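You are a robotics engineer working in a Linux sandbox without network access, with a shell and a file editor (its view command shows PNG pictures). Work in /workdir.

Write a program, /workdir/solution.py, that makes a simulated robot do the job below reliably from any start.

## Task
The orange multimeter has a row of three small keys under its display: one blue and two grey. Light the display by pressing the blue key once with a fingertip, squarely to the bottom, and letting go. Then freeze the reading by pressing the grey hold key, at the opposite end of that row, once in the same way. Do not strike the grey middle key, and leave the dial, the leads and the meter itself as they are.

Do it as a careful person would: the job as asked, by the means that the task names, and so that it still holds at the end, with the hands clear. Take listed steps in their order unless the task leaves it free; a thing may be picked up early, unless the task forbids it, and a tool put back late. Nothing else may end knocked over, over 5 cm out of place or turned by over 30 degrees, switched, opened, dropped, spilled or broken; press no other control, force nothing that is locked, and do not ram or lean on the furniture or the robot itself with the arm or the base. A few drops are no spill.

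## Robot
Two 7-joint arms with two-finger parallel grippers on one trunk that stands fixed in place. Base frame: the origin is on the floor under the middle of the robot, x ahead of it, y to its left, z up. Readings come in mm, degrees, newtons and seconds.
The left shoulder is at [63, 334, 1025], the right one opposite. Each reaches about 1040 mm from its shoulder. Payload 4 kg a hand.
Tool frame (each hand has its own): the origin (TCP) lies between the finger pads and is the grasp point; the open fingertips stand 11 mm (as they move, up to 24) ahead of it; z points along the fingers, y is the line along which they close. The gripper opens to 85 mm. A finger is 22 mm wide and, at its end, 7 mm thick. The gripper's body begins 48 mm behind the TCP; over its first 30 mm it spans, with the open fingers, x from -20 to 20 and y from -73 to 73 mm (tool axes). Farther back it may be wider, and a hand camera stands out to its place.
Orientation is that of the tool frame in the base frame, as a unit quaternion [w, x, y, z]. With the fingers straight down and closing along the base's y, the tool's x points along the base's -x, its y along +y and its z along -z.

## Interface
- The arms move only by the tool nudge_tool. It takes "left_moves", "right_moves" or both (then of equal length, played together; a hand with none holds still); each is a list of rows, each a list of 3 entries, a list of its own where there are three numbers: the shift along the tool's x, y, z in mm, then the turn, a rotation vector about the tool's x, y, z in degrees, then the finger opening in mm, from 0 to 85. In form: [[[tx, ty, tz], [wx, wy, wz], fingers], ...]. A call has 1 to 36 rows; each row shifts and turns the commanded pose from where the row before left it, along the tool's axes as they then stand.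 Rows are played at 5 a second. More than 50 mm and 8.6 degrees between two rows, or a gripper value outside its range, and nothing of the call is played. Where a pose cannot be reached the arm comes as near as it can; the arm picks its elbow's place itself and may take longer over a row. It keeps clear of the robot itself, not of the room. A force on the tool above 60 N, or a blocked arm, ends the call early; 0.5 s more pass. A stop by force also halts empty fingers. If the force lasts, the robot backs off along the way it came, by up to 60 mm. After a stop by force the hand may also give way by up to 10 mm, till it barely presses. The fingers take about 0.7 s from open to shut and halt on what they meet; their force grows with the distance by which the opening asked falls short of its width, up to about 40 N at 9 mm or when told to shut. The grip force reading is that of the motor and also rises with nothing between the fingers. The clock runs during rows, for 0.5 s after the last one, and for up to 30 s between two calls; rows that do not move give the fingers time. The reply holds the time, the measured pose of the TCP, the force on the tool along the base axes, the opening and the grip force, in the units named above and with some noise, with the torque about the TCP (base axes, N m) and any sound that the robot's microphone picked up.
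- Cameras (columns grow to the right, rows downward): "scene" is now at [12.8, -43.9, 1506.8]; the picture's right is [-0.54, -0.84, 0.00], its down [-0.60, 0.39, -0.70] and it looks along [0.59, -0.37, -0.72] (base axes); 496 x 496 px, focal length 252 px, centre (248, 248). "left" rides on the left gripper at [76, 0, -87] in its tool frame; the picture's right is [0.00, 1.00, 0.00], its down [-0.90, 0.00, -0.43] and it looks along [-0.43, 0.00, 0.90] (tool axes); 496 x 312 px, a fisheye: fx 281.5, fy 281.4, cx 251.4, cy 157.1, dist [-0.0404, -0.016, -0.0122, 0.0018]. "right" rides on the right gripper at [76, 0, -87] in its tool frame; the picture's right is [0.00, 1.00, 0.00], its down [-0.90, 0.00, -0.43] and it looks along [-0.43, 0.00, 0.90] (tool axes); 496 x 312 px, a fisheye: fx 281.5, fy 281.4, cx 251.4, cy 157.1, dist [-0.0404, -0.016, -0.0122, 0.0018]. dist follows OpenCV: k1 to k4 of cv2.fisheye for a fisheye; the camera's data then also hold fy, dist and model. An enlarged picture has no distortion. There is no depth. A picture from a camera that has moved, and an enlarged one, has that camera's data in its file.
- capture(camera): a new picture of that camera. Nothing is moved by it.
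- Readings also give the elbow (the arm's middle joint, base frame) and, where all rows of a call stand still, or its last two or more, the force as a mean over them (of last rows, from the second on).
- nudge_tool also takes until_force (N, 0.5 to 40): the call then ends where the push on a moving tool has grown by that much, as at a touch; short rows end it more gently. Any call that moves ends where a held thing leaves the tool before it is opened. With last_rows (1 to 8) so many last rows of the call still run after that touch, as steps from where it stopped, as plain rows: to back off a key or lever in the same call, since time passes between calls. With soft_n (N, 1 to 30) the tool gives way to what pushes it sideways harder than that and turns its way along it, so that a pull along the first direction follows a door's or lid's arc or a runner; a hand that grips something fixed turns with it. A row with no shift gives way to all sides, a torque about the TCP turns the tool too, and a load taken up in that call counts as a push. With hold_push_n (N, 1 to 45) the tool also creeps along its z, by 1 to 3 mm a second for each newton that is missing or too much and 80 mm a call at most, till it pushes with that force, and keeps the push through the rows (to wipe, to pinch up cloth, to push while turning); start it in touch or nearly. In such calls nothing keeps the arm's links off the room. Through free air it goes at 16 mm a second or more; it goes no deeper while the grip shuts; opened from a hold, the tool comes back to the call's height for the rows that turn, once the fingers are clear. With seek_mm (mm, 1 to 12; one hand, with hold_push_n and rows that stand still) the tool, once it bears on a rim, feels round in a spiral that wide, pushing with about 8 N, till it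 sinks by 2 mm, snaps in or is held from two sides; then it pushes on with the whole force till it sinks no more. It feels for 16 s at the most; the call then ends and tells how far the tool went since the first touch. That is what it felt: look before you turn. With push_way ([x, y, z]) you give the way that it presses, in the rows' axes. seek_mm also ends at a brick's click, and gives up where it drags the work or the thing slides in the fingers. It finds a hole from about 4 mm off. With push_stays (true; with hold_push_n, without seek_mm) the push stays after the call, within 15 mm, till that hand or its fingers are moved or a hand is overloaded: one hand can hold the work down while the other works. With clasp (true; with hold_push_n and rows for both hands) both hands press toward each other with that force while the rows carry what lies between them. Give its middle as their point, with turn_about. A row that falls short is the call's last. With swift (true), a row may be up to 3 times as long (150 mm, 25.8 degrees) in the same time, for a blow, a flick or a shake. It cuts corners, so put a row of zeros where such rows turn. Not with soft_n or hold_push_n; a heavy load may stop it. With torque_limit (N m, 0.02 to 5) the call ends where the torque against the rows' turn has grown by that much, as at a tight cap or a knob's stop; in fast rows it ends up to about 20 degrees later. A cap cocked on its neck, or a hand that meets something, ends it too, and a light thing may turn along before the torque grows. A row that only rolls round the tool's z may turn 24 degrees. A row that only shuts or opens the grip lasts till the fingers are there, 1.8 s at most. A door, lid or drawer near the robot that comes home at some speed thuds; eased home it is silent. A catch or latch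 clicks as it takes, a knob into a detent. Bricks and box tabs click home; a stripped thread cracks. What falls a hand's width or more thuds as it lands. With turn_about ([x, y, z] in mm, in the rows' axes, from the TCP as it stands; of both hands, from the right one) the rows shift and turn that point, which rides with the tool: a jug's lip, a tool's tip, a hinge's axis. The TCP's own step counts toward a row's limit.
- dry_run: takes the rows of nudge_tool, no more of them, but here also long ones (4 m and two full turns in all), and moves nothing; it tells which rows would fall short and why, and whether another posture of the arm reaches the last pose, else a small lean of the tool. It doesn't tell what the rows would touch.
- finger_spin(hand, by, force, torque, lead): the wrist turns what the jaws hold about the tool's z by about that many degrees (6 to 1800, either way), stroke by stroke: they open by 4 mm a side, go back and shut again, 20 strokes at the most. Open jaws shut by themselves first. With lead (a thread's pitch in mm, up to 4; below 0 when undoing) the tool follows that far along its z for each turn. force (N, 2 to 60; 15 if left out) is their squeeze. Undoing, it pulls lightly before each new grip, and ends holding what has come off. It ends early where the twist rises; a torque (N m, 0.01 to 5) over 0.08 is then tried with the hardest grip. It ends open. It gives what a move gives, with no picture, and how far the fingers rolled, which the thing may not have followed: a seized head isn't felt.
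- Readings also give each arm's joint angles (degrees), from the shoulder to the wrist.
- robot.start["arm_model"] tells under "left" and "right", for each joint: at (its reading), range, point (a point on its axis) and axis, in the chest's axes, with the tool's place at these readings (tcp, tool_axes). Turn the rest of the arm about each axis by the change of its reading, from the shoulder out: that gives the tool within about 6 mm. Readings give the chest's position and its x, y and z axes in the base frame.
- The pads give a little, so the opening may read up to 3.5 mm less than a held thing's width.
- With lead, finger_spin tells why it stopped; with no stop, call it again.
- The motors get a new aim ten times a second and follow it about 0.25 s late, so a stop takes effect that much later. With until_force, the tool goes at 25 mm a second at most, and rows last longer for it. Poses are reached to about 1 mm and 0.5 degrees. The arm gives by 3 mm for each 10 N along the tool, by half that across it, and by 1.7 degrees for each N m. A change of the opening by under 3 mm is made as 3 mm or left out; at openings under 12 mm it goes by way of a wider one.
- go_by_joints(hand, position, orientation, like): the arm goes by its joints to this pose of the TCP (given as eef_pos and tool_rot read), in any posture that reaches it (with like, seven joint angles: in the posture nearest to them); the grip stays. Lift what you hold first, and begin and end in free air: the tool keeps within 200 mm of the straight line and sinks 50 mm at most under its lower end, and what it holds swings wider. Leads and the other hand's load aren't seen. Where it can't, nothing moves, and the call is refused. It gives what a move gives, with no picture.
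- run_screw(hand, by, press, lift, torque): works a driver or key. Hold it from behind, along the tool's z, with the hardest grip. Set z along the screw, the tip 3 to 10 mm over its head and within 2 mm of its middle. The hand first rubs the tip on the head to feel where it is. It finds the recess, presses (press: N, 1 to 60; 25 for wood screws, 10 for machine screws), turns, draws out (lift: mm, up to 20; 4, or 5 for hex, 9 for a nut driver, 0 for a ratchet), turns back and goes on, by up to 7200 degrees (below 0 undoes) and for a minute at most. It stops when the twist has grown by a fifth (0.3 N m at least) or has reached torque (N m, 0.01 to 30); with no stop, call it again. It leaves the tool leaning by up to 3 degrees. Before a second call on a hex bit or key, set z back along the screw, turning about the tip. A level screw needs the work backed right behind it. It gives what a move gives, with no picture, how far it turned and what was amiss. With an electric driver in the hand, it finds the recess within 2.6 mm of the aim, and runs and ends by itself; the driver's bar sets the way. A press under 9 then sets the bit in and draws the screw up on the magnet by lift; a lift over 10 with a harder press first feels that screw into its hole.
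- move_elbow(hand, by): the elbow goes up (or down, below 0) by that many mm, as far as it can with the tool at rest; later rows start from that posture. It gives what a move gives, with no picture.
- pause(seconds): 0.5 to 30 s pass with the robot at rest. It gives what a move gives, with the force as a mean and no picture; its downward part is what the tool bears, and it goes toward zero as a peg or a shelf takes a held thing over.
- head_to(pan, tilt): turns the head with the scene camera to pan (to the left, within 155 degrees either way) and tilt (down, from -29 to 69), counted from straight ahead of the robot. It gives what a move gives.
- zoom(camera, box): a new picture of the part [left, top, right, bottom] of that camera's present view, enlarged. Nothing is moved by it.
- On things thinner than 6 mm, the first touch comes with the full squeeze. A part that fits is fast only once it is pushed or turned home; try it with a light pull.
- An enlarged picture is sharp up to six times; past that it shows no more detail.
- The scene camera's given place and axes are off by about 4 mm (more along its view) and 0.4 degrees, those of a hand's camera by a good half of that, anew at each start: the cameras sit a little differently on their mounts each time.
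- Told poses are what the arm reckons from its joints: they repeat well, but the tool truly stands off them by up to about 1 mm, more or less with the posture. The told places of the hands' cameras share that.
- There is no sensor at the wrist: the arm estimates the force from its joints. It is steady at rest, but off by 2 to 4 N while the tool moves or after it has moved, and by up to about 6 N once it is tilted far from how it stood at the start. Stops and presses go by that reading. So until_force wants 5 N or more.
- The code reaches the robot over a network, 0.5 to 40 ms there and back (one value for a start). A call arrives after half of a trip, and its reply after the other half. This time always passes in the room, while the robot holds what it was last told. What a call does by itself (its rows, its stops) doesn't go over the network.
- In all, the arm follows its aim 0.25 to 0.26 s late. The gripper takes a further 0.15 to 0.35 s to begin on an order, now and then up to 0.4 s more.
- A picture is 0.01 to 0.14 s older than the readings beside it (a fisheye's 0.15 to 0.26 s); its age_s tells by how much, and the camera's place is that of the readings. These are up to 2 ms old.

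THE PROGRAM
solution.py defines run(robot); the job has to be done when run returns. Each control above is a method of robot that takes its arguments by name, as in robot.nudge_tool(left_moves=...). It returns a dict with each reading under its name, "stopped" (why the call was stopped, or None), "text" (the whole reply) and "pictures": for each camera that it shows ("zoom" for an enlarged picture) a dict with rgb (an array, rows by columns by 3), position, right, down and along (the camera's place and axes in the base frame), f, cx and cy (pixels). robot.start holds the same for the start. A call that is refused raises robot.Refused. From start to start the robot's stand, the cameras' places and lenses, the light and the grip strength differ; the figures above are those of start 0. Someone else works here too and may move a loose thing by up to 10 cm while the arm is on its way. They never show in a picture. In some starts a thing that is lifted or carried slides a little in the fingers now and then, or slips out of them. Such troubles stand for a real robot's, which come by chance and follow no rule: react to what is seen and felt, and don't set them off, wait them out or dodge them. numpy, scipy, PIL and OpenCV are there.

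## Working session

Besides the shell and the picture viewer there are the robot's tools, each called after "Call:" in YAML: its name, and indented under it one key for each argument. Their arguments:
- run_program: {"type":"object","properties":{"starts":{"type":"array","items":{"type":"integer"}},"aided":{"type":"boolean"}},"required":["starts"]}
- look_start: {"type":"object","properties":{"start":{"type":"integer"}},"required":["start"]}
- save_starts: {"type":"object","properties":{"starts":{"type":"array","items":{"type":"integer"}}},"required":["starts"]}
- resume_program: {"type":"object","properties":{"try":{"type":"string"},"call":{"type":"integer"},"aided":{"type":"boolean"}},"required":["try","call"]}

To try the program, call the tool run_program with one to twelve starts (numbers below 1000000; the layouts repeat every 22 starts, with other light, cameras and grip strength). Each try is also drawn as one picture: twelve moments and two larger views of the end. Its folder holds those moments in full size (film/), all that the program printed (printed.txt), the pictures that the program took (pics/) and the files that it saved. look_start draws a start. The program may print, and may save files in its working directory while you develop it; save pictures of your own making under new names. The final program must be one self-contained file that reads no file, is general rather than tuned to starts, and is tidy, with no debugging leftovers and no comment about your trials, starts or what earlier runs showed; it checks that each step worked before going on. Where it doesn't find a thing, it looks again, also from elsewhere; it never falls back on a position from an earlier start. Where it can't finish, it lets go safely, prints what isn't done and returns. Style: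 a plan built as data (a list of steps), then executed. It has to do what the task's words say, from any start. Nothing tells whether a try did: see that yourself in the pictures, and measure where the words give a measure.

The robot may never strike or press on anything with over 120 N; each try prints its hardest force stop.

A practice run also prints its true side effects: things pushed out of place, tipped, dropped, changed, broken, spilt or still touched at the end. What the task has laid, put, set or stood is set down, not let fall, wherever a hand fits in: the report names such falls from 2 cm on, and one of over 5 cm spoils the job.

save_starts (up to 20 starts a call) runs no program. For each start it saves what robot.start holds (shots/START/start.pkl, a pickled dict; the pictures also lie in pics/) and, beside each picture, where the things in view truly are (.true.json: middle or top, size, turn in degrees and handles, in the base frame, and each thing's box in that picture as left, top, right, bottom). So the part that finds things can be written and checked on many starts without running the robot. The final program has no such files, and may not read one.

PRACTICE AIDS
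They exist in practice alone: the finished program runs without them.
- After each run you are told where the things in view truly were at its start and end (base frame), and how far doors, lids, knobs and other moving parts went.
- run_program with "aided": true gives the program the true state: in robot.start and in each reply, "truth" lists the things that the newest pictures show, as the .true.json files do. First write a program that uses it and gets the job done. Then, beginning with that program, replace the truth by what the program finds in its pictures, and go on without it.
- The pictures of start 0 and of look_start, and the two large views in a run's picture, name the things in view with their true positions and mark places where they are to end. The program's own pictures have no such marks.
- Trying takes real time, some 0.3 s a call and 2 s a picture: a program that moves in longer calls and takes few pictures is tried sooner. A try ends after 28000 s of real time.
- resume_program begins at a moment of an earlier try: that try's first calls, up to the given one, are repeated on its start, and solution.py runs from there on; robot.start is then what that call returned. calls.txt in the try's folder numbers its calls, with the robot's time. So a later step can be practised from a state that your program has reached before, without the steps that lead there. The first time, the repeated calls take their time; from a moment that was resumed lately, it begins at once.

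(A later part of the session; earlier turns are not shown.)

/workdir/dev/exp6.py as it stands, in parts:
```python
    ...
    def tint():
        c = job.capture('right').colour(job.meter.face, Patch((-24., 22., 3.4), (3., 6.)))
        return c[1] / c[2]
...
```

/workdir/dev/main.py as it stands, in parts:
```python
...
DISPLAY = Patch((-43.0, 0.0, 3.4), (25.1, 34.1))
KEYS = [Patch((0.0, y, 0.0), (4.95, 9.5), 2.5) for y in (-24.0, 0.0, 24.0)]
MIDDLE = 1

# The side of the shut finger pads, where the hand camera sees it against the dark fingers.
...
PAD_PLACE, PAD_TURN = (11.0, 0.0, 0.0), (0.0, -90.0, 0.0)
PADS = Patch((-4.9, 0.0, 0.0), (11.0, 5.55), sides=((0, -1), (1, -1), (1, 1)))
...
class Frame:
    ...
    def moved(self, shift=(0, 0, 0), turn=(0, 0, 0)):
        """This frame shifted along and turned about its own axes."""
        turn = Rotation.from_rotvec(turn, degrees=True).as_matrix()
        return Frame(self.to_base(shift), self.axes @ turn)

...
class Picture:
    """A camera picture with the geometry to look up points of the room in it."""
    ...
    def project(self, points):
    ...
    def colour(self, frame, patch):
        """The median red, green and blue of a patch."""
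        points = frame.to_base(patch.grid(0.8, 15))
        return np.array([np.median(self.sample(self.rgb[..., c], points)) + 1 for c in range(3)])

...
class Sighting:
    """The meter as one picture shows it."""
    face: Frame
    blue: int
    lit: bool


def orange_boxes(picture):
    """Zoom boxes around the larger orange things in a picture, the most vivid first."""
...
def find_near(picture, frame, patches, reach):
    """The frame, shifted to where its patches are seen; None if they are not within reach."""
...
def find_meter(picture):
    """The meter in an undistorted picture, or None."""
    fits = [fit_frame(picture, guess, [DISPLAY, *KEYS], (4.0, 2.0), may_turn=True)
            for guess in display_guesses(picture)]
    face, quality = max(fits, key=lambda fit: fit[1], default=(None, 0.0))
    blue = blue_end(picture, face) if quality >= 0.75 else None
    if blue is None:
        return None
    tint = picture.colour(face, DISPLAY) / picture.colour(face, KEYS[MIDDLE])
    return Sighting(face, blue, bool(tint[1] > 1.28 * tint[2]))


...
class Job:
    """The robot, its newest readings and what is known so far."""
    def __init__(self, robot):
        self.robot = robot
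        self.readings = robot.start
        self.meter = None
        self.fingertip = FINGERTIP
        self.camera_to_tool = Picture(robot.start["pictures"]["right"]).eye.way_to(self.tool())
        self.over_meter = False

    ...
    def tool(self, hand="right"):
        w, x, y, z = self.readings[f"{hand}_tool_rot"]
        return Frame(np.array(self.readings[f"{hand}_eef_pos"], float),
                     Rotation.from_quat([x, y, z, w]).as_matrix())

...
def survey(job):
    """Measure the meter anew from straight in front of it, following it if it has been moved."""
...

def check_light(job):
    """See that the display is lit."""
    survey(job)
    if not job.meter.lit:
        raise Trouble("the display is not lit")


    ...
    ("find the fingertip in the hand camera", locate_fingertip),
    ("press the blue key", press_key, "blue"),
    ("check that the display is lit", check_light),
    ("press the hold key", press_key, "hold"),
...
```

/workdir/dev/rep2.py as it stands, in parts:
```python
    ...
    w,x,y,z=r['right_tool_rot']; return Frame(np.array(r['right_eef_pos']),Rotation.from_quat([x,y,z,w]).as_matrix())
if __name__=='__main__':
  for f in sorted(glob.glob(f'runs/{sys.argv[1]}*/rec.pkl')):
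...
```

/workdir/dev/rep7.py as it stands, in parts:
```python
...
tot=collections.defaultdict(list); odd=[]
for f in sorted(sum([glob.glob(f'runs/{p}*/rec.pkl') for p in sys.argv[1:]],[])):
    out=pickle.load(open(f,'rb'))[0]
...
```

Call:
run_program:
  starts: [4400,4401,4402,4403,4404,4405,4406,4407,4408,4409,4410]

```text
start 4400: the program ran to its end; ended at 47 s after 35 calls; force stops 0; side effects: none; picture: runs/020_start4400/film.png
truly, at the start (base frame, mm): multimeter light key middle [696.0, -375.0, 881.0], slid to -0.0 (shut 0.0, open 2.0); multimeter hold key middle [729.0, -340.0, 881.0], slid to -0.0 (shut 0.0, open 2.0); multimeter max key middle [712.0, -357.0, 881.0], slid to -0.0 (shut 0.0, open 2.0); black test probe middle [522.0, -252.0, 786.0], turned 21.0 degrees; red test probe middle [559.0, -401.0, 786.0], turned 95.0 degrees; red test lead middle [453.0, -435.0, 728.0]
truly, at the end (base frame, mm): multimeter light key middle [696.0, -375.0, 880.0], slid to -0.0 (shut 0.0, open 2.0); multimeter hold key middle [729.0, -339.0, 880.0], slid to -0.0 (shut 0.0, open 2.0); multimeter max key middle [712.0, -357.0, 880.0], slid to -0.0 (shut 0.0, open 2.0); multimeter dial middle [678.0, -325.0, 857.0], turned to 45.0 degrees (shut 0.0, open 135.0); multimeter middle [712.0, -357.0, 853.0], turned -133.0 degrees; black lead plug middle [640.0, -303.0, 843.0], turned -133.0 degrees; red lead plug middle [628.0, -316.0, 843.0], turned -133.0 degrees; lid middle [823.0, -504.0, 1055.0], turned -150.0 degrees; water bottle middle [823.0, -504.0, 976.0], turned -150.0 degrees; black spare lead middle [788.0, -262.0, 782.0]; grey spare lead middle [657.0, -443.0, 782.0]; red test probe middle [559.0, -402.0,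 786.0], turned 95.0 degrees; backlight strip middle [745.0, -164.0, 804.0], turned -90.0 degrees; black test probe middle [522.0, -252.0, 786.0], turned 21.0 degrees; black power adapter middle [704.0, -499.0, 794.0], turned -84.0 degrees; adapter cord middle [846.0, -402.0, 800.0]
truly, parts that move: multimeter light key slides from 0 (shut) to 2 (open) mm: -0 at the start, -0 to 1.5 on the way, -0 at the end; multimeter hold key slides from 0 (shut) to 2 (open) mm: -0 at the start, -0 to 1.5 on the way, -0 at the end; multimeter max key slides from 0 (shut) to 2 (open) mm: -0 at the start, -0 to -0 on the way, -0 at the end; multimeter dial turns from 0 (shut) to 135 (open) degrees: 45 at the start, 45 to 45 on the way, 45 at the end; multimeter tilt stand turns from 0 (shut) to 45 (open) degrees: -0 at the start, -0 to -0 on the way, -0 at the end
Pressed the blue key; clicks heard: 1.
Pressed the hold key; clicks heard: 1.
Done: the display is lit, the hold key has been pressed and the hand is clear.

start 4401: the program ran to its end; ended at 43 s after 34 calls; force stops 0; side effects: none; picture: runs/020_start4401/film.png
truly, at the start (base frame, mm): multimeter light key middle [596.0, -325.0, 881.0], slid to -0.0 (shut 0.0, open 2.0); multimeter hold key middle [629.0, -290.0, 881.0], slid to -0.0 (shut 0.0, open 2.0); multimeter max key middle [612.0, -307.0, 881.0], slid to -0.0 (shut 0.0, open 2.0); backlight strip middle [645.0, 46.0, 804.0], turned -90.0 degrees; backlight strip middle [645.0, 14.0, 804.0], turned -90.0 degrees; backlight strip middle [645.0, -18.0, 804.0], turned -90.0 degrees; backlight strip middle [645.0, 78.0, 804.0], turned -90.0 degrees; backlight strip middle [645.0, -50.0, 804.0], turned -90.0 degrees;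 backlight strip middle [645.0, -82.0, 804.0], turned -90.0 degrees; power board mains plug middle [484.0, 216.0, 824.0], turned -90.0 degrees; backlight strip middle [645.0, -114.0, 804.0], turned -90.0 degrees; red lead plug middle [528.0, -266.0, 843.0], turned -133.0 degrees; multimeter dial middle [578.0, -275.0, 857.0], turned to 45.0 degrees (shut 0.0, open 135.0); black lead plug middle [541.0, -253.0, 843.0], turned -133.0 degrees; lid middle [723.0, -454.0, 1055.0], turned -150.0 degrees; red test probe middle [459.0, -352.0, 786.0], turned 95.0 degrees
truly, at the end (base frame, mm): multimeter light key middle [596.0, -325.0, 880.0], slid to -0.0 (shut 0.0, open 2.0); multimeter hold key middle [629.0, -289.0, 880.0], slid to -0.0 (shut 0.0, open 2.0); multimeter max key middle [612.0, -307.0, 880.0], slid to -0.0 (shut 0.0, open 2.0); multimeter dial middle [577.0, -275.0, 857.0], turned to 45.0 degrees (shut 0.0, open 135.0); multimeter middle [612.0, -307.0, 853.0], turned -133.0 degrees; black lead plug middle [540.0, -253.0, 843.0], turned -133.0 degrees; red lead plug middle [528.0, -266.0, 843.0], turned -133.0 degrees; water bottle middle [723.0, -454.0, 976.0], turned -150.0 degrees; power board mains plug middle [484.0, 216.0, 824.0], turned -90.0 degrees; grey spare lead middle [557.0, -393.0, 782.0]; black spare lead middle [688.0, -213.0, 782.0]; red test probe middle [459.0, -352.0, 786.0], turned 95.0 degrees; backlight strip middle [645.0, -114.0, 804.0], turned -90.0 degrees; black test probe middle [421.0, -202.0, 786.0], turned 21.0 degrees; black power adapter middle [604.0, -450.0, 794.0], turned -84.0 degrees; brown power board middle [598.0, 285.0, 823.0], turned -90.0 degrees
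truly, parts that move: multimeter light key slides from 0 (shut) to 2 (open) mm: -0 at the start, -0 to 1.5 on the way, -0 at the end; multimeter hold key slides from 0 (shut) to 2 (open) mm: -0 at the start, -0 to 1.5 on the way, -0 at the end; multimeter max key slides from 0 (shut) to 2 (open) mm: -0 at the start, -0 to -0 on the way, -0 at the end; multimeter dial turns from 0 (shut) to 135 (open) degrees: 45 at the start, 45 to 45 on the way, 45 at the end
Pressed the blue key; clicks heard: 1.
Pressed the hold key; clicks heard: 1.
Done: the display is lit, the hold key has been pressed and the hand is clear.

start 4402: the program ran to its end; ended at 46 s after 35 calls; force stops 0; side effects: none; picture: runs/020_start4402/film.png
truly, at the start (base frame, mm): multimeter light key middle [646.0, -325.0, 881.0], slid to -0.0 (shut 0.0, open 2.0); multimeter hold key middle [679.0, -290.0, 881.0], slid to -0.0 (shut 0.0, open 2.0); multimeter max key middle [662.0, -307.0, 881.0], slid to -0.0 (shut 0.0, open 2.0); red test probe middle [509.0, -351.0, 786.0], turned 95.0 degrees; black test probe middle [472.0, -202.0, 786.0], turned 21.0 degrees; red test lead middle [403.0, -385.0, 728.0]; red lead plug middle [578.0, -266.0, 843.0], turned -133.0 degrees; multimeter dial middle [628.0, -275.0, 857.0], turned to 45.0 degrees (shut 0.0, open 135.0); black test lead middle [386.0, -269.0, 689.0]; power board mains plug middle [534.0, 216.0, 824.0], turned -90.0 degrees; multimeter middle [662.0, -307.0, 853.0], turned -133.0 degrees; grey spare lead middle [607.0, -393.0, 782.0]; backlight strip middle [695.0, 46.0, 804.0], turned -90.0 degrees; backlight strip middle [695.0, 14.0, 804.0], turned -90.0 degrees; backlight strip middle [695.0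, -18.0, 804.0], turned -90.0 degrees; backlight strip middle [695.0, 78.0, 804.0], turned -90.0 degrees
truly, at the end (base frame, mm): multimeter light key middle [646.0, -325.0, 880.0], slid to -0.0 (shut 0.0, open 2.0); multimeter hold key middle [678.0, -289.0, 880.0], slid to -0.0 (shut 0.0, open 2.0); multimeter max key middle [662.0, -307.0, 880.0], slid to -0.0 (shut 0.0, open 2.0); multimeter dial middle [627.0, -275.0, 856.0], turned to 45.0 degrees (shut 0.0, open 135.0); multimeter middle [662.0, -307.0, 853.0], turned -133.0 degrees; black lead plug middle [590.0, -252.0, 843.0], turned -133.0 degrees; red lead plug middle [578.0, -266.0, 843.0], turned -133.0 degrees; lid middle [773.0, -454.0, 1055.0], turned -150.0 degrees; water bottle middle [773.0, -454.0, 976.0], turned -150.0 degrees; grey spare lead middle [607.0, -393.0, 782.0]; black spare lead middle [738.0, -212.0, 782.0]; red test probe middle [509.0, -352.0, 786.0], turned 95.0 degrees; backlight strip middle [695.0, -114.0, 804.0], turned -90.0 degrees; black test probe middle [472.0, -202.0, 786.0], turned 21.0 degrees; black power adapter middle [654.0, -449.0, 794.0], turned -84.0 degrees; adapter cord middle [796.0, -352.0, 800.0]
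truly, parts that move: multimeter light key slides from 0 (shut) to 2 (open) mm: -0 at the start, -0 to 1.5 on the way, -0 at the end; multimeter hold key slides from 0 (shut) to 2 (open) mm: -0 at the start, -0 to 1.5 on the way, -0 at the end; multimeter max key slides from 0 (shut) to 2 (open) mm: -0 at the start, -0 to -0 on the way, -0 at the end; multimeter dial turns from 0 (shut) to 135 (open) degrees: 45 at the start, 45 to 45 on the way, 45 at the end
Pressed the blue key; clicks heard: 1.
Pressed the hold key; clicks heard: 1.
Done: the display is lit, the hold key has been pressed and the hand is clear.

start 4403: the program ran to its end; ended at 45 s after 34 calls; force stops 0; side effects: none; picture: runs/020_start4403/film.png
truly, at the start (base frame, mm): multimeter light key middle [696.0, -375.0, 881.0], slid to -0.0 (shut 0.0, open 2.0); multimeter hold key middle [729.0, -340.0, 881.0], slid to -0.0 (shut 0.0, open 2.0); multimeter max key middle [712.0, -357.0, 881.0], slid to -0.0 (shut 0.0, open 2.0); power board mains plug middle [584.0, 166.0, 824.0], turned -90.0 degrees; backlight strip middle [745.0, -4.0, 804.0], turned -90.0 degrees; backlight strip middle [745.0, 28.0, 804.0], turned -90.0 degrees; backlight strip middle [745.0, -36.0, 804.0], turned -90.0 degrees; backlight strip middle [745.0, -68.0, 804.0], turned -90.0 degrees; red lead plug middle [628.0, -316.0, 843.0], turned -133.0 degrees; backlight strip middle [745.0, -100.0, 804.0], turned -90.0 degrees; brown power board middle [698.0, 235.0, 823.0], turned -90.0 degrees; black test probe middle [522.0, -252.0, 786.0], turned 21.0 degrees; red test probe middle [559.0, -401.0, 786.0], turned 95.0 degrees; black lead plug middle [641.0, -303.0, 843.0], turned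 -133.0 degrees; backlight strip middle [745.0, -132.0, 804.0], turned -90.0 degrees; multimeter dial middle [678.0, -325.0, 857.0], turned to 45.0 degrees (shut 0.0, open 135.0)
truly, at the end (base frame, mm): multimeter light key middle [696.0, -375.0, 881.0], slid to -0.0 (shut 0.0, open 2.0); multimeter hold key middle [729.0, -340.0, 880.0], slid to -0.0 (shut 0.0, open 2.0); multimeter max key middle [712.0, -357.0, 881.0], slid to -0.0 (shut 0.0, open 2.0); multimeter dial middle [678.0, -325.0, 857.0], turned to 45.0 degrees (shut 0.0, open 135.0); multimeter middle [712.0, -357.0, 853.0], turned -133.0 degrees; black lead plug middle [640.0, -303.0, 843.0], turned -133.0 degrees; red lead plug middle [628.0, -316.0, 843.0], turned -133.0 degrees; lid middle [823.0, -504.0, 1055.0], turned -150.0 degrees; water bottle middle [823.0, -504.0, 976.0], turned -150.0 degrees; grey spare lead middle [657.0, -443.0, 782.0]; black spare lead middle [788.0, -262.0, 782.0]; red test probe middle [559.0, -401.0, 786.0], turned 95.0 degrees; power board mains plug middle [584.0, 166.0, 824.0], turned -90.0 degrees; backlight strip middle [745.0, -164.0, 804.0], turned -90.0 degrees; black test probe middle [522.0, -252.0, 786.0], turned 21.0 degrees; black power adapter middle [704.0, -499.0, 794.0], turned -84.0 degrees
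truly, parts that move: multimeter light key slides from 0 (shut) to 2 (open) mm: -0 at the start, -0 to 1.5 on the way, -0 at the end; multimeter hold key slides from 0 (shut) to 2 (open) mm: -0 at the start, -0 to 1.5 on the way, -0 at the end; multimeter max key slides from 0 (shut) to 2 (open) mm: -0 at the start, -0 to -0 on the way, -0 at the end; multimeter dial turns from 0 (shut) to 135 (open) degrees: 45 at the start, 45 to 45 on the way, 45 at the end; multimeter tilt stand turns from 0 (shut) to 45 (open) degrees: -0 at the start, -0 to -0 on the way, -0 at the end
Pressed the blue key; clicks heard: 1.
Pressed the hold key; clicks heard: 1.
Done: the display is lit, the hold key has been pressed and the hand is clear.

start 4404: the program ran to its end; ended at 46 s after 34 calls; force stops 0; side effects: none; picture: runs/020_start4404/film.png
truly, at the start (base frame, mm): multimeter light key middle [596.0, -325.0, 881.0], slid to -0.0 (shut 0.0, open 2.0); multimeter hold key middle [629.0, -290.0, 881.0], slid to -0.0 (shut 0.0, open 2.0); multimeter max key middle [612.0, -307.0, 881.0], slid to -0.0 (shut 0.0, open 2.0); power board mains plug middle [484.0, 216.0, 824.0], turned -90.0 degrees; red test probe middle [459.0, -351.0, 786.0], turned 95.0 degrees; backlight strip middle [645.0, -18.0, 804.0], turned -90.0 degrees; backlight strip middle [645.0, 14.0, 804.0], turned -90.0 degrees; backlight strip middle [645.0, 46.0, 804.0], turned -90.0 degrees; black test probe middle [422.0, -202.0, 786.0], turned 21.0 degrees; backlight strip middle [645.0, -50.0, 804.0], turned -90.0 degrees; backlight strip middle [645.0, 78.0, 804.0], turned -90.0 degrees; backlight strip middle [645.0, -82.0, 804.0], turned -90.0 degrees; red test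 lead middle [353.0, -385.0, 728.0]; multimeter dial middle [578.0, -275.0, 857.0], turned to 45.0 degrees (shut 0.0, open 135.0); backlight strip middle [645.0, -114.0, 804.0], turned -90.0 degrees; multimeter middle [612.0, -307.0, 853.0], turned -133.0 degrees
truly, at the end (base frame, mm): multimeter light key middle [596.0, -325.0, 880.0], slid to -0.0 (shut 0.0, open 2.0); multimeter hold key middle [629.0, -289.0, 880.0], slid to -0.0 (shut 0.0, open 2.0); multimeter max key middle [612.0, -307.0, 880.0], slid to -0.0 (shut 0.0, open 2.0); multimeter dial middle [578.0, -275.0, 857.0], turned to 45.0 degrees (shut 0.0, open 135.0); multimeter middle [612.0, -307.0, 853.0], turned -133.0 degrees; black lead plug middle [540.0, -252.0, 843.0], turned -133.0 degrees; red lead plug middle [528.0, -266.0, 843.0], turned -133.0 degrees; lid middle [723.0, -454.0, 1055.0], turned -150.0 degrees; water bottle middle [723.0, -454.0, 976.0], turned -150.0 degrees; grey spare lead middle [557.0, -393.0, 782.0]; black spare lead middle [688.0, -212.0, 782.0]; red test probe middle [459.0, -351.0, 786.0], turned 95.0 degrees; backlight strip middle [645.0, -114.0, 804.0], turned -90.0 degrees; black test probe middle [422.0, -202.0, 786.0], turned 21.0 degrees; black power adapter middle [604.0, -449.0, 794.0], turned -84.0 degrees; adapter cord middle [746.0, -352.0, 800.0]
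truly, parts that move: multimeter light key slides from 0 (shut) to 2 (open) mm: -0 at the start, -0 to 1.5 on the way, -0 at the end; multimeter hold key slides from 0 (shut) to 2 (open) mm: -0 at the start, -0 to 1.5 on the way, -0 at the end; multimeter max key slides from 0 (shut) to 2 (open) mm: -0 at the start, -0 to -0 on the way, -0 at the end; multimeter dial turns from 0 (shut) to 135 (open) degrees: 45 at the start, 45 to 45 on the way, 45 at the end
Pressed the blue key; clicks heard: 1.
Pressed the hold key; clicks heard: 1.
Done: the display is lit, the hold key has been pressed and the hand is clear.

start 4405: the program ran to its end; ended at 46 s after 36 calls; force stops 0; side effects: none; picture: runs/020_start4405/film.png
truly, at the start (base frame, mm): multimeter light key middle [646.0, -325.0, 881.0], slid to -0.0 (shut 0.0, open 2.0); multimeter hold key middle [679.0, -290.0, 881.0], slid to -0.0 (shut 0.0, open 2.0); multimeter max key middle [662.0, -307.0, 881.0], slid to -0.0 (shut 0.0, open 2.0); power board mains plug middle [534.0, 216.0, 824.0], turned -90.0 degrees; backlight strip middle [695.0, 46.0, 804.0], turned -90.0 degrees; backlight strip middle [695.0, 14.0, 804.0], turned -90.0 degrees; backlight strip middle [695.0, -18.0, 804.0], turned -90.0 degrees; backlight strip middle [695.0, 78.0, 804.0], turned -90.0 degrees; backlight strip middle [695.0, -50.0, 804.0], turned -90.0 degrees; backlight strip middle [695.0, -82.0, 804.0], turned -90.0 degrees; backlight strip middle [695.0, -114.0, 804.0], turned -90.0 degrees; black lead plug middle [591.0, -253.0, 843.0], turned -133.0 degrees; red test probe middle [509.0, -352.0, 786.0], turned 95.0 degrees; red lead plug middle [578.0, -266.0, 843.0], turned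 -133.0 degrees; black test probe middle [471.0, -202.0, 786.0], turned 21.0 degrees; brown power board middle [648.0, 285.0, 823.0], turned -90.0 degrees
truly, at the end (base frame, mm): multimeter light key middle [646.0, -325.0, 880.0], slid to -0.0 (shut 0.0, open 2.0); multimeter hold key middle [678.0, -289.0, 880.0], slid to -0.0 (shut 0.0, open 2.0); multimeter max key middle [662.0, -307.0, 880.0], slid to -0.0 (shut 0.0, open 2.0); multimeter dial middle [627.0, -275.0, 857.0], turned to 45.0 degrees (shut 0.0, open 135.0); multimeter middle [662.0, -307.0, 853.0], turned -133.0 degrees; black lead plug middle [590.0, -253.0, 843.0], turned -133.0 degrees; red lead plug middle [578.0, -266.0, 843.0], turned -133.0 degrees; lid middle [773.0, -454.0, 1055.0], turned -150.0 degrees; power board mains plug middle [534.0, 216.0, 824.0], turned -90.0 degrees; water bottle middle [773.0, -454.0, 976.0], turned -150.0 degrees; grey spare lead middle [607.0, -393.0, 782.0]; black spare lead middle [738.0, -213.0, 782.0]; red test probe middle [509.0, -352.0, 786.0], turned 95.0 degrees; backlight strip middle [695.0, -114.0, 804.0], turned -90.0 degrees; black test probe middle [471.0, -202.0, 786.0], turned 21.0 degrees; black power adapter middle [654.0, -450.0, 794.0], turned -84.0 degrees
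truly, parts that move: multimeter light key slides from 0 (shut) to 2 (open) mm: -0 at the start, -0 to 1.5 on the way, -0 at the end; multimeter hold key slides from 0 (shut) to 2 (open) mm: -0 at the start, -0 to 1.5 on the way, -0 at the end; multimeter max key slides from 0 (shut) to 2 (open) mm: -0 at the start, -0 to -0 on the way, -0 at the end; multimeter dial turns from 0 (shut) to 135 (open) degrees: 45 at the start, 45 to 45 on the way, 45 at the end; multimeter tilt stand turns from 0 (shut) to 45 (open) degrees: -0 at the start, -0 to -0 on the way, -0 at the end
Pressed the blue key; clicks heard: 1.
Pressed the hold key; clicks heard: 1.
Done: the display is lit, the hold key has been pressed and the hand is clear.

start 4406: the program ran to its end; ended at 46 s after 34 calls; force stops 0; side effects: none; picture: runs/020_start4406/film.png
truly, at the start (base frame, mm): multimeter light key middle [696.0, -375.0, 881.0], slid to -0.0 (shut 0.0, open 2.0); multimeter hold key middle [729.0, -340.0, 881.0], slid to -0.0 (shut 0.0, open 2.0); multimeter max key middle [712.0, -357.0, 881.0], slid to -0.0 (shut 0.0, open 2.0); black test probe middle [521.0, -252.0, 786.0], turned 21.0 degrees; red test probe middle [559.0, -402.0, 786.0], turned 95.0 degrees; multimeter dial middle [678.0, -325.0, 857.0], turned to 45.0 degrees (shut 0.0, open 135.0); multimeter middle [712.0, -358.0, 853.0], turned -133.0 degrees; red test lead middle [453.0, -435.0, 728.0]; power board mains plug middle [584.0, 166.0, 824.0], turned -90.0 degrees; grey spare lead middle [657.0, -443.0, 782.0]; black test lead middle [436.0, -319.0, 689.0]; lid middle [823.0, -504.0, 1055.0], turned -150.0 degrees
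truly, at the end (base frame, mm): multimeter light key middle [696.0, -375.0, 881.0], slid to -0.0 (shut 0.0, open 2.0); multimeter hold key middle [729.0, -340.0, 880.0], slid to -0.0 (shut 0.0, open 2.0); multimeter max key middle [712.0, -357.0, 880.0], slid to -0.0 (shut 0.0, open 2.0); multimeter dial middle [678.0, -325.0, 857.0], turned to 45.0 degrees (shut 0.0, open 135.0); multimeter middle [712.0, -357.0, 853.0], turned -133.0 degrees; black lead plug middle [640.0, -303.0, 843.0], turned -133.0 degrees; red lead plug middle [628.0, -316.0, 843.0], turned -133.0 degrees; lid middle [823.0, -504.0, 1055.0], turned -150.0 degrees; water bottle middle [823.0, -504.0, 976.0], turned -150.0 degrees; grey spare lead middle [657.0, -443.0, 782.0]; black spare lead middle [788.0, -263.0, 782.0]; red test probe middle [559.0, -402.0, 786.0], turned 95.0 degrees; backlight strip middle [745.0, -164.0, 804.0], turned -90.0 degrees; black test probe middle [521.0, -252.0, 786.0], turned 21.0 degrees; black power adapter middle [704.0, -500.0, 794.0], turned -84.0 degrees; adapter cord middle [846.0, -402.0, 800.0]
truly, parts that move: multimeter light key slides from 0 (shut) to 2 (open) mm: -0 at the start, -0 to 1.5 on the way, -0 at the end; multimeter hold key slides from 0 (shut) to 2 (open) mm: -0 at the start, -0 to 1.5 on the way, -0 at the end; multimeter max key slides from 0 (shut) to 2 (open) mm: -0 at the start, -0 to -0 on the way, -0 at the end; multimeter dial turns from 0 (shut) to 135 (open) degrees: 45 at the start, 45 to 45 on the way, 45 at the end; multimeter tilt stand turns from 0 (shut) to 45 (open) degrees: -0 at the start, -0 to -0 on the way, -0 at the end
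Pressed the blue key; clicks heard: 1.
Pressed the hold key; clicks heard: 1.
Done: the display is lit, the hold key has been pressed and the hand is clear.

start 4407: the program ran to its end; ended at 45 s after 34 calls; force stops 0; side effects: none; picture: runs/020_start4407/film.png
truly, at the start (base frame, mm): multimeter light key middle [596.0, -325.0, 881.0], slid to -0.0 (shut 0.0, open 2.0); multimeter hold key middle [629.0, -290.0, 881.0], slid to -0.0 (shut 0.0, open 2.0); multimeter max key middle [612.0, -307.0, 881.0], slid to -0.0 (shut 0.0, open 2.0); red lead plug middle [528.0, -266.0, 843.0], turned -133.0 degrees; lid middle [723.0, -454.0, 1055.0], turned -150.0 degrees; multimeter dial middle [578.0, -275.0, 857.0], turned to 45.0 degrees (shut 0.0, open 135.0); red test probe middle [459.0, -351.0, 786.0], turned 95.0 degrees; multimeter middle [612.0, -307.0, 853.0], turned -133.0 degrees; water bottle middle [723.0, -454.0, 976.0], turned -150.0 degrees; black test probe middle [422.0, -202.0, 786.0], turned 21.0 degrees; grey spare lead middle [557.0, -393.0, 782.0]; power board mains plug middle [484.0, 216.0, 824.0], turned -90.0 degrees; black power adapter middle [604.0, -449.0, 794.0], turned -84.0 degrees; backlight strip middle [645.0, -18.0, 804.0], turned -90.0 degrees; red test lead middle [353.0, -385.0, 728.0]; backlight strip middle [645.0, 14.0, 804.0], turned -90.0 degrees
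truly, at the end (base frame, mm): multimeter light key middle [596.0, -325.0, 880.0], slid to -0.0 (shut 0.0, open 2.0); multimeter hold key middle [629.0, -289.0, 880.0], slid to -0.0 (shut 0.0, open 2.0); multimeter max key middle [612.0, -307.0, 880.0], slid to -0.0 (shut 0.0, open 2.0); multimeter dial middle [578.0, -275.0, 857.0], turned to 45.0 degrees (shut 0.0, open 135.0); multimeter middle [612.0, -307.0, 853.0], turned -133.0 degrees; black lead plug middle [540.0, -252.0, 843.0], turned -133.0 degrees; red lead plug middle [528.0, -266.0, 843.0], turned -133.0 degrees; lid middle [723.0, -454.0, 1055.0], turned -150.0 degrees; water bottle middle [723.0, -454.0, 976.0], turned -150.0 degrees; grey spare lead middle [557.0, -393.0, 782.0]; black spare lead middle [688.0, -212.0, 782.0]; red test probe middle [459.0, -352.0, 786.0], turned 95.0 degrees; backlight strip middle [645.0, -114.0, 804.0], turned -90.0 degrees; black test probe middle [422.0, -202.0, 786.0], turned 21.0 degrees; black power adapter middle [604.0, -449.0, 794.0], turned -84.0 degrees; adapter cord middle [746.0, -352.0, 800.0]
truly, parts that move: multimeter light key slides from 0 (shut) to 2 (open) mm: -0 at the start, -0 to 1.5 on the way, -0 at the end; multimeter hold key slides from 0 (shut) to 2 (open) mm: -0 at the start, -0 to 1.5 on the way, -0 at the end; multimeter max key slides from 0 (shut) to 2 (open) mm: -0 at the start, -0 to -0 on the way, -0 at the end; multimeter dial turns from 0 (shut) to 135 (open) degrees: 45 at the start, 45 to 45 on the way, 45 at the end
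Pressed the blue key; clicks heard: 1.
Pressed the hold key; clicks heard: 1.
Done: the display is lit, the hold key has been pressed and the hand is clear.

start 4408: the program ran to its end; ended at 45 s after 35 calls; force stops 0; side effects: none; picture: runs/020_start4408/film.png
truly, at the start (base frame, mm): multimeter light key middle [646.0, -325.0, 881.0], slid to -0.0 (shut 0.0, open 2.0); multimeter hold key middle [679.0, -290.0, 881.0], slid to -0.0 (shut 0.0, open 2.0); multimeter max key middle [662.0, -307.0, 881.0], slid to -0.0 (shut 0.0, open 2.0); backlight strip middle [695.0, 14.0, 804.0], turned -90.0 degrees; backlight strip middle [695.0, -18.0, 804.0], turned -90.0 degrees; backlight strip middle [695.0, 46.0, 804.0], turned -90.0 degrees; power board mains plug middle [534.0, 216.0, 824.0], turned -90.0 degrees; backlight strip middle [695.0, -50.0, 804.0], turned -90.0 degrees; backlight strip middle [695.0, 78.0, 804.0], turned -90.0 degrees; backlight strip middle [695.0, -82.0, 804.0], turned -90.0 degrees; red lead plug middle [578.0, -266.0, 843.0], turned -133.0 degrees; backlight strip middle [695.0, -114.0, 804.0], turned -90.0 degrees; red test probe middle [509.0, -352.0, 786.0], turned 95.0 degrees; black lead plug middle [591.0, -253.0, 843.0], turned -133.0 degrees; multimeter dial middle [628.0, -275.0, 857.0], turned to 45.0 degrees (shut 0.0, open 135.0); black test probe middle [471.0, -202.0, 786.0], turned 21.0 degrees
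truly, at the end (base frame, mm): multimeter light key middle [646.0, -324.0, 880.0], slid to -0.0 (shut 0.0, open 2.0); multimeter hold key middle [678.0, -289.0, 880.0], slid to -0.0 (shut 0.0, open 2.0); multimeter max key middle [662.0, -307.0, 880.0], slid to -0.0 (shut 0.0, open 2.0); multimeter dial middle [627.0, -275.0, 856.0], turned to 45.0 degrees (shut 0.0, open 135.0); multimeter middle [662.0, -307.0, 853.0], turned -133.0 degrees; black lead plug middle [590.0, -252.0, 843.0], turned -133.0 degrees; red lead plug middle [578.0, -266.0, 843.0], turned -133.0 degrees; lid middle [773.0, -454.0, 1055.0], turned -150.0 degrees; power board mains plug middle [534.0, 216.0, 824.0], turned -90.0 degrees; water bottle middle [773.0, -454.0, 976.0], turned -150.0 degrees; grey spare lead middle [607.0, -393.0, 782.0]; black spare lead middle [738.0, -213.0, 782.0]; red test probe middle [509.0, -352.0, 786.0], turned 95.0 degrees; backlight strip middle [695.0, -114.0, 804.0], turned -90.0 degrees; black test probe middle [471.0, -202.0, 786.0], turned 21.0 degrees; black power adapter middle [654.0, -450.0, 794.0], turned -84.0 degrees
truly, parts that move: multimeter light key slides from 0 (shut) to 2 (open) mm: -0 at the start, -0 to 1.5 on the way, -0 at the end; multimeter hold key slides from 0 (shut) to 2 (open) mm: -0 at the start, -0 to 1.5 on the way, -0 at the end; multimeter max key slides from 0 (shut) to 2 (open) mm: -0 at the start, -0 to -0 on the way, -0 at the end; multimeter dial turns from 0 (shut) to 135 (open) degrees: 45 at the start, 45 to 45 on the way, 45 at the end; multimeter tilt stand turns from 0 (shut) to 45 (open) degrees: -0 at the start, -0 to -0 on the way, -0 at the end
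Pressed the blue key; clicks heard: 1.
Pressed the hold key; clicks heard: 1.
Done: the display is lit, the hold key has been pressed and the hand is clear.

start 4409: the program ran to its end; ended at 32 s after 21 calls; force stops 0; side effects: none; picture: runs/020_start4409/film.png
truly, at the start (base frame, mm): multimeter light key middle [596.0, -325.0, 881.0], slid to -0.0 (shut 0.0, open 2.0); multimeter hold key middle [629.0, -290.0, 881.0], slid to -0.0 (shut 0.0, open 2.0); multimeter max key middle [612.0, -307.0, 881.0], slid to -0.0 (shut 0.0, open 2.0); backlight strip middle [645.0, -18.0, 804.0], turned -90.0 degrees; backlight strip middle [645.0, 14.0, 804.0], turned -90.0 degrees; backlight strip middle [645.0, -50.0, 804.0], turned -90.0 degrees; lid middle [723.0, -454.0, 1055.0], turned -150.0 degrees; backlight strip middle [645.0, 46.0, 804.0], turned -90.0 degrees; backlight strip middle [645.0, -82.0, 804.0], turned -90.0 degrees; backlight strip middle [645.0, 78.0, 804.0], turned -90.0 degrees; backlight strip middle [645.0, -114.0, 804.0], turned -90.0 degrees; red lead plug middle [528.0, -266.0, 843.0], turned -133.0 degrees; multimeter dial middle [578.0, -275.0, 857.0], turned to 45.0 degrees (shut 0.0, open 135.0); black lead plug middle [541.0, -253.0, 843.0], turned -133.0 degrees; multimeter middle [612.0, -307.0, 853.0], turned -133.0 degrees; water bottle middle [723.0, -454.0, 976.0], turned -150.0 degrees
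truly, at the end (base frame, mm): multimeter light key middle [596.0, -325.0, 880.0], slid to -0.0 (shut 0.0, open 2.0); multimeter hold key middle [629.0, -289.0, 880.0], slid to -0.0 (shut 0.0, open 2.0); multimeter max key middle [612.0, -307.0, 880.0], slid to -0.0 (shut 0.0, open 2.0); multimeter dial middle [578.0, -275.0, 857.0], turned to 45.0 degrees (shut 0.0, open 135.0); multimeter middle [613.0, -307.0, 853.0], turned -133.0 degrees; black lead plug middle [540.0, -253.0, 843.0], turned -133.0 degrees; red lead plug middle [528.0, -266.0, 843.0], turned -133.0 degrees; lid middle [723.0, -454.0, 1055.0], turned -150.0 degrees; water bottle middle [723.0, -454.0, 976.0], turned -150.0 degrees; grey spare lead middle [557.0, -393.0, 782.0]; power board mains plug middle [484.0, 216.0, 824.0], turned -90.0 degrees; black spare lead middle [688.0, -212.0, 782.0]; red test probe middle [459.0, -351.0, 786.0], turned 95.0 degrees; backlight strip middle [645.0, -114.0, 804.0], turned -90.0 degrees; black test probe middle [422.0, -202.0, 786.0], turned 21.0 degrees; black power adapter middle [604.0, -449.0, 794.0], turned -84.0 degrees
truly, parts that move: multimeter light key slides from 0 (shut) to 2 (open) mm: -0 at the start, -0 to 1.5 on the way, -0 at the end; multimeter hold key slides from 0 (shut) to 2 (open) mm: -0 at the start, -0 to -0 on the way, -0 at the end; multimeter max key slides from 0 (shut) to 2 (open) mm: -0 at the start, -0 to -0 on the way, -0 at the end; multimeter dial turns from 0 (shut) to 135 (open) degrees: 45 at the start, 45 to 45 on the way, 45 at the end
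Pressed the blue key; clicks heard: 1.
Stopped: the display is not lit.
Not done: check that the display is lit; press the hold key; check that the display is still lit.

start 4410: the program ran to its end; ended at 43 s after 34 calls; force stops 0; side effects: none; picture: runs/020_start4410/film.png
truly, at the start (base frame, mm): multimeter light key middle [646.0, -325.0, 881.0], slid to -0.0 (shut 0.0, open 2.0); multimeter hold key middle [679.0, -290.0, 881.0], slid to -0.0 (shut 0.0, open 2.0); multimeter max key middle [662.0, -307.0, 881.0], slid to -0.0 (shut 0.0, open 2.0); red lead plug middle [578.0, -266.0, 843.0], turned -133.0 degrees; black lead plug middle [591.0, -253.0, 843.0], turned -133.0 degrees; multimeter dial middle [628.0, -275.0, 857.0], turned to 45.0 degrees (shut 0.0, open 135.0); red test probe middle [509.0, -352.0, 786.0], turned 95.0 degrees; power board mains plug middle [534.0, 216.0, 824.0], turned -90.0 degrees; multimeter middle [662.0, -308.0, 853.0], turned -133.0 degrees; backlight strip middle [695.0, 46.0, 804.0], turned -90.0 degrees; backlight strip middle [695.0, 78.0, 804.0], turned -90.0 degrees; backlight strip middle [695.0, 14.0, 804.0], turned -90.0 degrees; lid middle [773.0, -454.0, 1055.0], turned -150.0 degrees; black test probe middle [471.0, -202.0, 786.0], turned 21.0 degrees; grey spare lead middle [607.0, -393.0, 782.0]; backlight strip middle [695.0, -18.0, 804.0], turned -90.0 degrees
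truly, at the end (base frame, mm): multimeter light key middle [646.0, -325.0, 881.0], slid to -0.0 (shut 0.0, open 2.0); multimeter hold key middle [679.0, -290.0, 880.0], slid to -0.0 (shut 0.0, open 2.0); multimeter max key middle [662.0, -307.0, 880.0], slid to -0.0 (shut 0.0, open 2.0); multimeter dial middle [628.0, -275.0, 857.0], turned to 45.0 degrees (shut 0.0, open 135.0); multimeter middle [662.0, -307.0, 853.0], turned -133.0 degrees; black lead plug middle [590.0, -253.0, 843.0], turned -133.0 degrees; red lead plug middle [578.0, -266.0, 843.0], turned -133.0 degrees; lid middle [773.0, -454.0, 1055.0], turned -150.0 degrees; water bottle middle [773.0, -454.0, 976.0], turned -150.0 degrees; power board mains plug middle [534.0, 216.0, 824.0], turned -90.0 degrees; grey spare lead middle [607.0, -393.0, 782.0]; black spare lead middle [738.0, -213.0, 782.0]; red test probe middle [509.0, -352.0, 786.0], turned 95.0 degrees; backlight strip middle [695.0, -114.0, 804.0], turned -90.0 degrees; black test probe middle [471.0, -202.0, 786.0], turned 21.0 degrees; black power adapter middle [654.0, -450.0, 794.0], turned -84.0 degrees
truly, parts that move: multimeter light key slides from 0 (shut) to 2 (open) mm: -0 at the start, -0 to 1.5 on the way, -0 at the end; multimeter hold key slides from 0 (shut) to 2 (open) mm: -0 at the start, -0 to 1.5 on the way, -0 at the end; multimeter max key slides from 0 (shut) to 2 (open) mm: -0 at the start, -0 to -0 on the way, -0 at the end; multimeter dial turns from 0 (shut) to 135 (open) degrees: 45 at the start, 45 to 45 on the way, 45 at the end; multimeter tilt stand turns from 0 (shut) to 45 (open) degrees: -0 at the start, -0 to -0 on the way, -0 at the end
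Pressed the blue key; clicks heard: 1.
Pressed the hold key; clicks heard: 1.
Done: the display is lit, the hold key has been pressed and the hand is clear.
```

```bash
cd /workdir && cat runs/020_start4409/calls.txt | tr '\n' ';'; ls runs/020_start4409/pics | grep zoom.png | tr '\n' ' '; python3 - <<'E'
import glob
from PIL import Image, ImageDraw
W,H=300,300
fs=sorted(glob.glob('runs/020_start4409/pics/*_zoom.png'))[2:]
g=sorted(glob.glob('runs/020_start4407/pics/*_zoom.png'))
fs+= [g[2],g[3],g[4],g[5]]
M=Image.new('RGB',(W*4,H*2))
for i,f in enumerate(fs[:8]):
    im=Image.open(f).convert('RGB'); im.thumbnail((W,H))
    ImageDraw.Draw(im).text((4,4),f[9:18]+f[-13:],fill=(255,255,0))
    M.paste(im,((i%4)*W,(i//4)*H))
M.save('dev/m020.png')
E
```

```text
1 0.0 s capture;2 0.0 s zoom;3 2.1 s nudge_tool;4 4.0 s nudge_tool;5 6.7 s go_by_joints;6 20.4 s go_by_joints;7 20.4 s capture;8 20.4 s zoom;9 20.5 s capture;10 20.5 s zoom;11 24.9 s nudge_tool;12 24.9 s capture;13 24.9 s zoom;14 26.8 s nudge_tool;15 26.8 s capture;16 26.8 s zoom;17 28.7 s nudge_tool;18 30.4 s nudge_tool;19 32.2 s nudge_tool;20 32.2 s capture;21 32.2 s zoom;002_zoom.png 010_zoom.png 012_zoom.png 015_zoom.png 019_zoom.png 025_zoom.png 
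```

View /workdir/dev/m020.png

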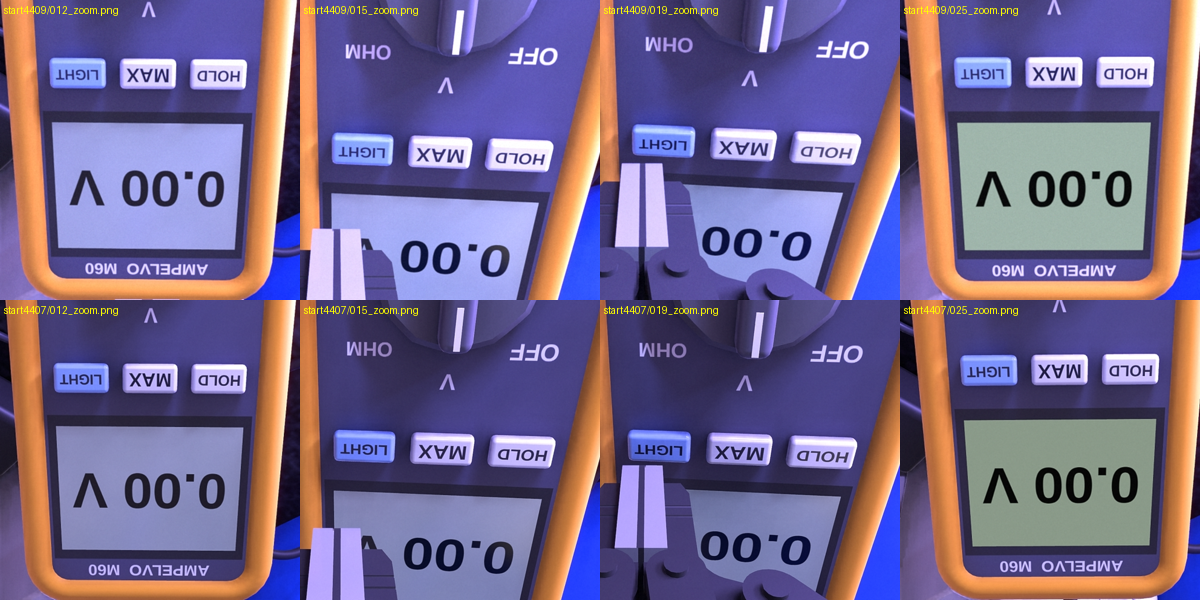

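```bash
cd /workdir && python3 - <<'E'
s=open('dev/main.py').read()
def rep(a,b):
    global s
    assert s.count(a)==1,a
    s=s.replace(a,b)
rep('''    blue: int
    lit: bool
''','''    blue: int           # index of the blue key
    tint: float         # the display's green over its blue
''')
rep('''    tint = picture.colour(face, DISPLAY) / picture.colour(face, KEYS[MIDDLE])
    return Sighting(face, blue, bool(tint[1] > 1.28 * tint[2]))
''','''    display = picture.colour(face, DISPLAY)
    return Sighting(face, blue, display[1] / display[2])
''')
rep('''MIDDLE = 1
''','''LIT_TINT = 1.15         # the backlight makes the display greener by more than this factor
''')
rep('''        self.meter = None
''','''        self.meter = None
        self.unlit_tint = None
''')
rep('''def check_light(job):
    """See that the display is lit."""
    survey(job)
    if not job.meter.lit:
''','''def note_display(job):
    """Note the display's tint while it is unlit."""
    survey(job)
    job.unlit_tint = job.meter.tint


def check_light(job):
    """See that the display is lit."""
    survey(job)
    if job.meter.tint < LIT_TINT * job.unlit_tint:
''')
rep('''    ("press the blue key", press_key, "blue"),
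''','''    ("look at the unlit display", note_display),
    ("press the blue key", press_key, "blue"),
''')
assert 'MIDDLE' not in s
open('dev/main.py','w').write(s)
E
cat > dev/v6.py <<'E'
from main import *
import json,glob,sys
from PIL import Image
from multiprocessing import Pool
def load(f,gain=1.0,cast=(1,1,1)):
    d=json.load(open(f.replace('.png','.json'))); d['rgb']=np.clip(np.asarray(Image.open(f).convert('RGB'),float)*gain*np.array(cast),0,255).round()
    return Picture(d)
def seq(run):
    return sorted(glob.glob(run+'/pics/*_zoom.png'))
def one(run):
    fs=seq(run); ok=[f for f in fs if np.linalg.norm(load(f).eye.origin-load(fs[-1]).eye.origin)<25]
    ok=[f for f in ok if find_meter(load(f))]
    out=[]
    for gain in (0.5,1.0,1.2,1.4):
        a,b=load(ok[0],gain),load(ok[-1],gain); sa,sb=find_meter(a),find_meter(b)
        if not(sa and sb): out.append(None); continue
        key=b.colour(sb.face,KEYS[1]); c=np.array([a.colour(sa.face,k) for k in KEYS]); bl=c[:,2]/c[:,0]
        out.append((sb.tint/sa.tint, sb.tint/(key[1]/key[2]), key[2], bl[sa.blue]/np.delete(bl,sa.blue).max()))
    return run,out
if __name__=='__main__':
    runs=sorted(sum([glob.glob(f'runs/{p}*') for p in sys.argv[1:]],[]))
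    R=Pool(4).map(one,runs)
    for g,gain in enumerate((0.5,1.0,1.2,1.4)):
        v=np.array([o[g] for _,o in R if o[g]])
        print('gain',gain,'found',len(v),'/',len(R),'after/before min %.2f'%v[:,0].min(),'old test min %.2f'%v[:,1].min(),'key blue %.0f..%.0f'%(v[:,2].min(),v[:,2].max()),'blueness min %.2f'%v[:,3].min())
    for r,o in R:
        if o[1][2]>250 and o[1][1]<1.42: print(r,np.round(o[1],2))
E
python3 dev/v6.py 015 016 020
```

```text
gain 0.5 found 35 / 35 after/before min 1.45 old test min 1.24 key blue 100..128 blueness min 1.53
gain 1.0 found 35 / 35 after/before min 1.46 old test min 1.24 key blue 200..255 blueness min 1.54
gain 1.2 found 35 / 35 after/before min 1.34 old test min 1.06 key blue 240..256 blueness min 1.53
gain 1.4 found 35 / 35 after/before min 1.14 old test min 1.06 key blue 256..256 blueness min 1.31
runs/020_start4409 [  1.49   1.24 255.09   1.56]
```

```bash
cd /workdir && sed -i 's/^LIT_TINT = 1.15 /LIT_TINT = 1.12 /' dev/main.py && cat > dev/v7.py <<'E'
from v6 import *
import pickle
st=pickle.load(open(sorted(glob.glob('shots/*/start.pkl'))[0],'rb'))
class R: start=st
C2T=Job(R).camera_to_tool
CASES=[(1,(1,1,1)),(0.5,(1,1,1)),(1.25,(1,1,1)),(1.45,(1,1,1)),(1.1,(1.15,1,.85)),(1.1,(.85,1,1.15))]
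def one(run):
    fs=seq(run); out=[]
    hand=[f for f in fs if glob.glob(f[:-12]+'%03d_right.png'%(int(f[-12:-9])-1))][-9 if '4409' not in run else -5:]
    ref=None
    for gain,cast in CASES:
        L=lambda f: load(f,gain,cast)
        p=L(hand[0]); tool=p.eye.moved(*C2T); pads=find_near(p,tool.moved(PAD_PLACE,PAD_TURN),[PADS],12.0)
        s=find_meter(L(hand[1])); h=s and find_near(L(hand[2]),s.face,KEYS,6.0)
        n=h and find_near(L(hand[3]),h,KEYS[:s.blue]+KEYS[s.blue+1:],6.0)
        z0=fs[fs.index(hand[0])-1]; first=find_meter(L(z0))
        wide=glob.glob(run+'/pics/001_left.png')[0]; w=L(wide); px=w.project((s or ref[1]).face.origin)
        box=any(b[0]<px[0]<b[2] and b[1]<px[1]<b[3] for b in orange_boxes(w))
        ref=ref or (pads,s,h,n,first)
        d=lambda a,b: np.linalg.norm(a.origin-b.origin) if a and b else np.nan
        out.append((d(pads,ref[0]),d(s and s.face,ref[1].face),d(h,ref[2]),d(n,ref[3]),d(first and first.face,ref[4] and ref[4].face),0 if box else np.nan))
    return out
if __name__=='__main__':
    runs=sorted(glob.glob('runs/020*')); A=np.array(Pool(4).map(one,runs))
    print('pads survey hover near first box')
    for i,c in enumerate(CASES): print(c,'lost',np.isnan(A[:,i]).sum(0),'max shift',np.nanmax(A[:,i],axis=0).round(1))
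E
python3 dev/v7.py; cp dev/main.py solution.py; md5sum solution.py
```

```text
pads survey hover near first box
(1, (1, 1, 1)) lost [0 0 0 0 0 0] max shift [0. 0. 0. 0. 0. 0.]
(0.5, (1, 1, 1)) lost [0 0 0 0 0 0] max shift [0.  0.  0.  0.  0.2 0. ]
(1.25, (1, 1, 1)) lost [0 0 0 0 0 0] max shift [0.2 0.3 0.2 0.4 0.8 0. ]
(1.45, (1, 1, 1)) lost [0 0 0 0 0 0] max shift [0.3 0.4 0.3 0.6 2.  0. ]
(1.1, (1.15, 1, 0.85)) lost [0 0 0 0 0 0] max shift [0.  0.  0.  0.  0.1 0. ]
(1.1, (0.85, 1, 1.15)) lost [0 0 0 0 0 0] max shift [0.3 0.3 0.2 0.3 0.8 0. ]
1894ccf49743e57d4d3b5463619422b8  solution.py
```

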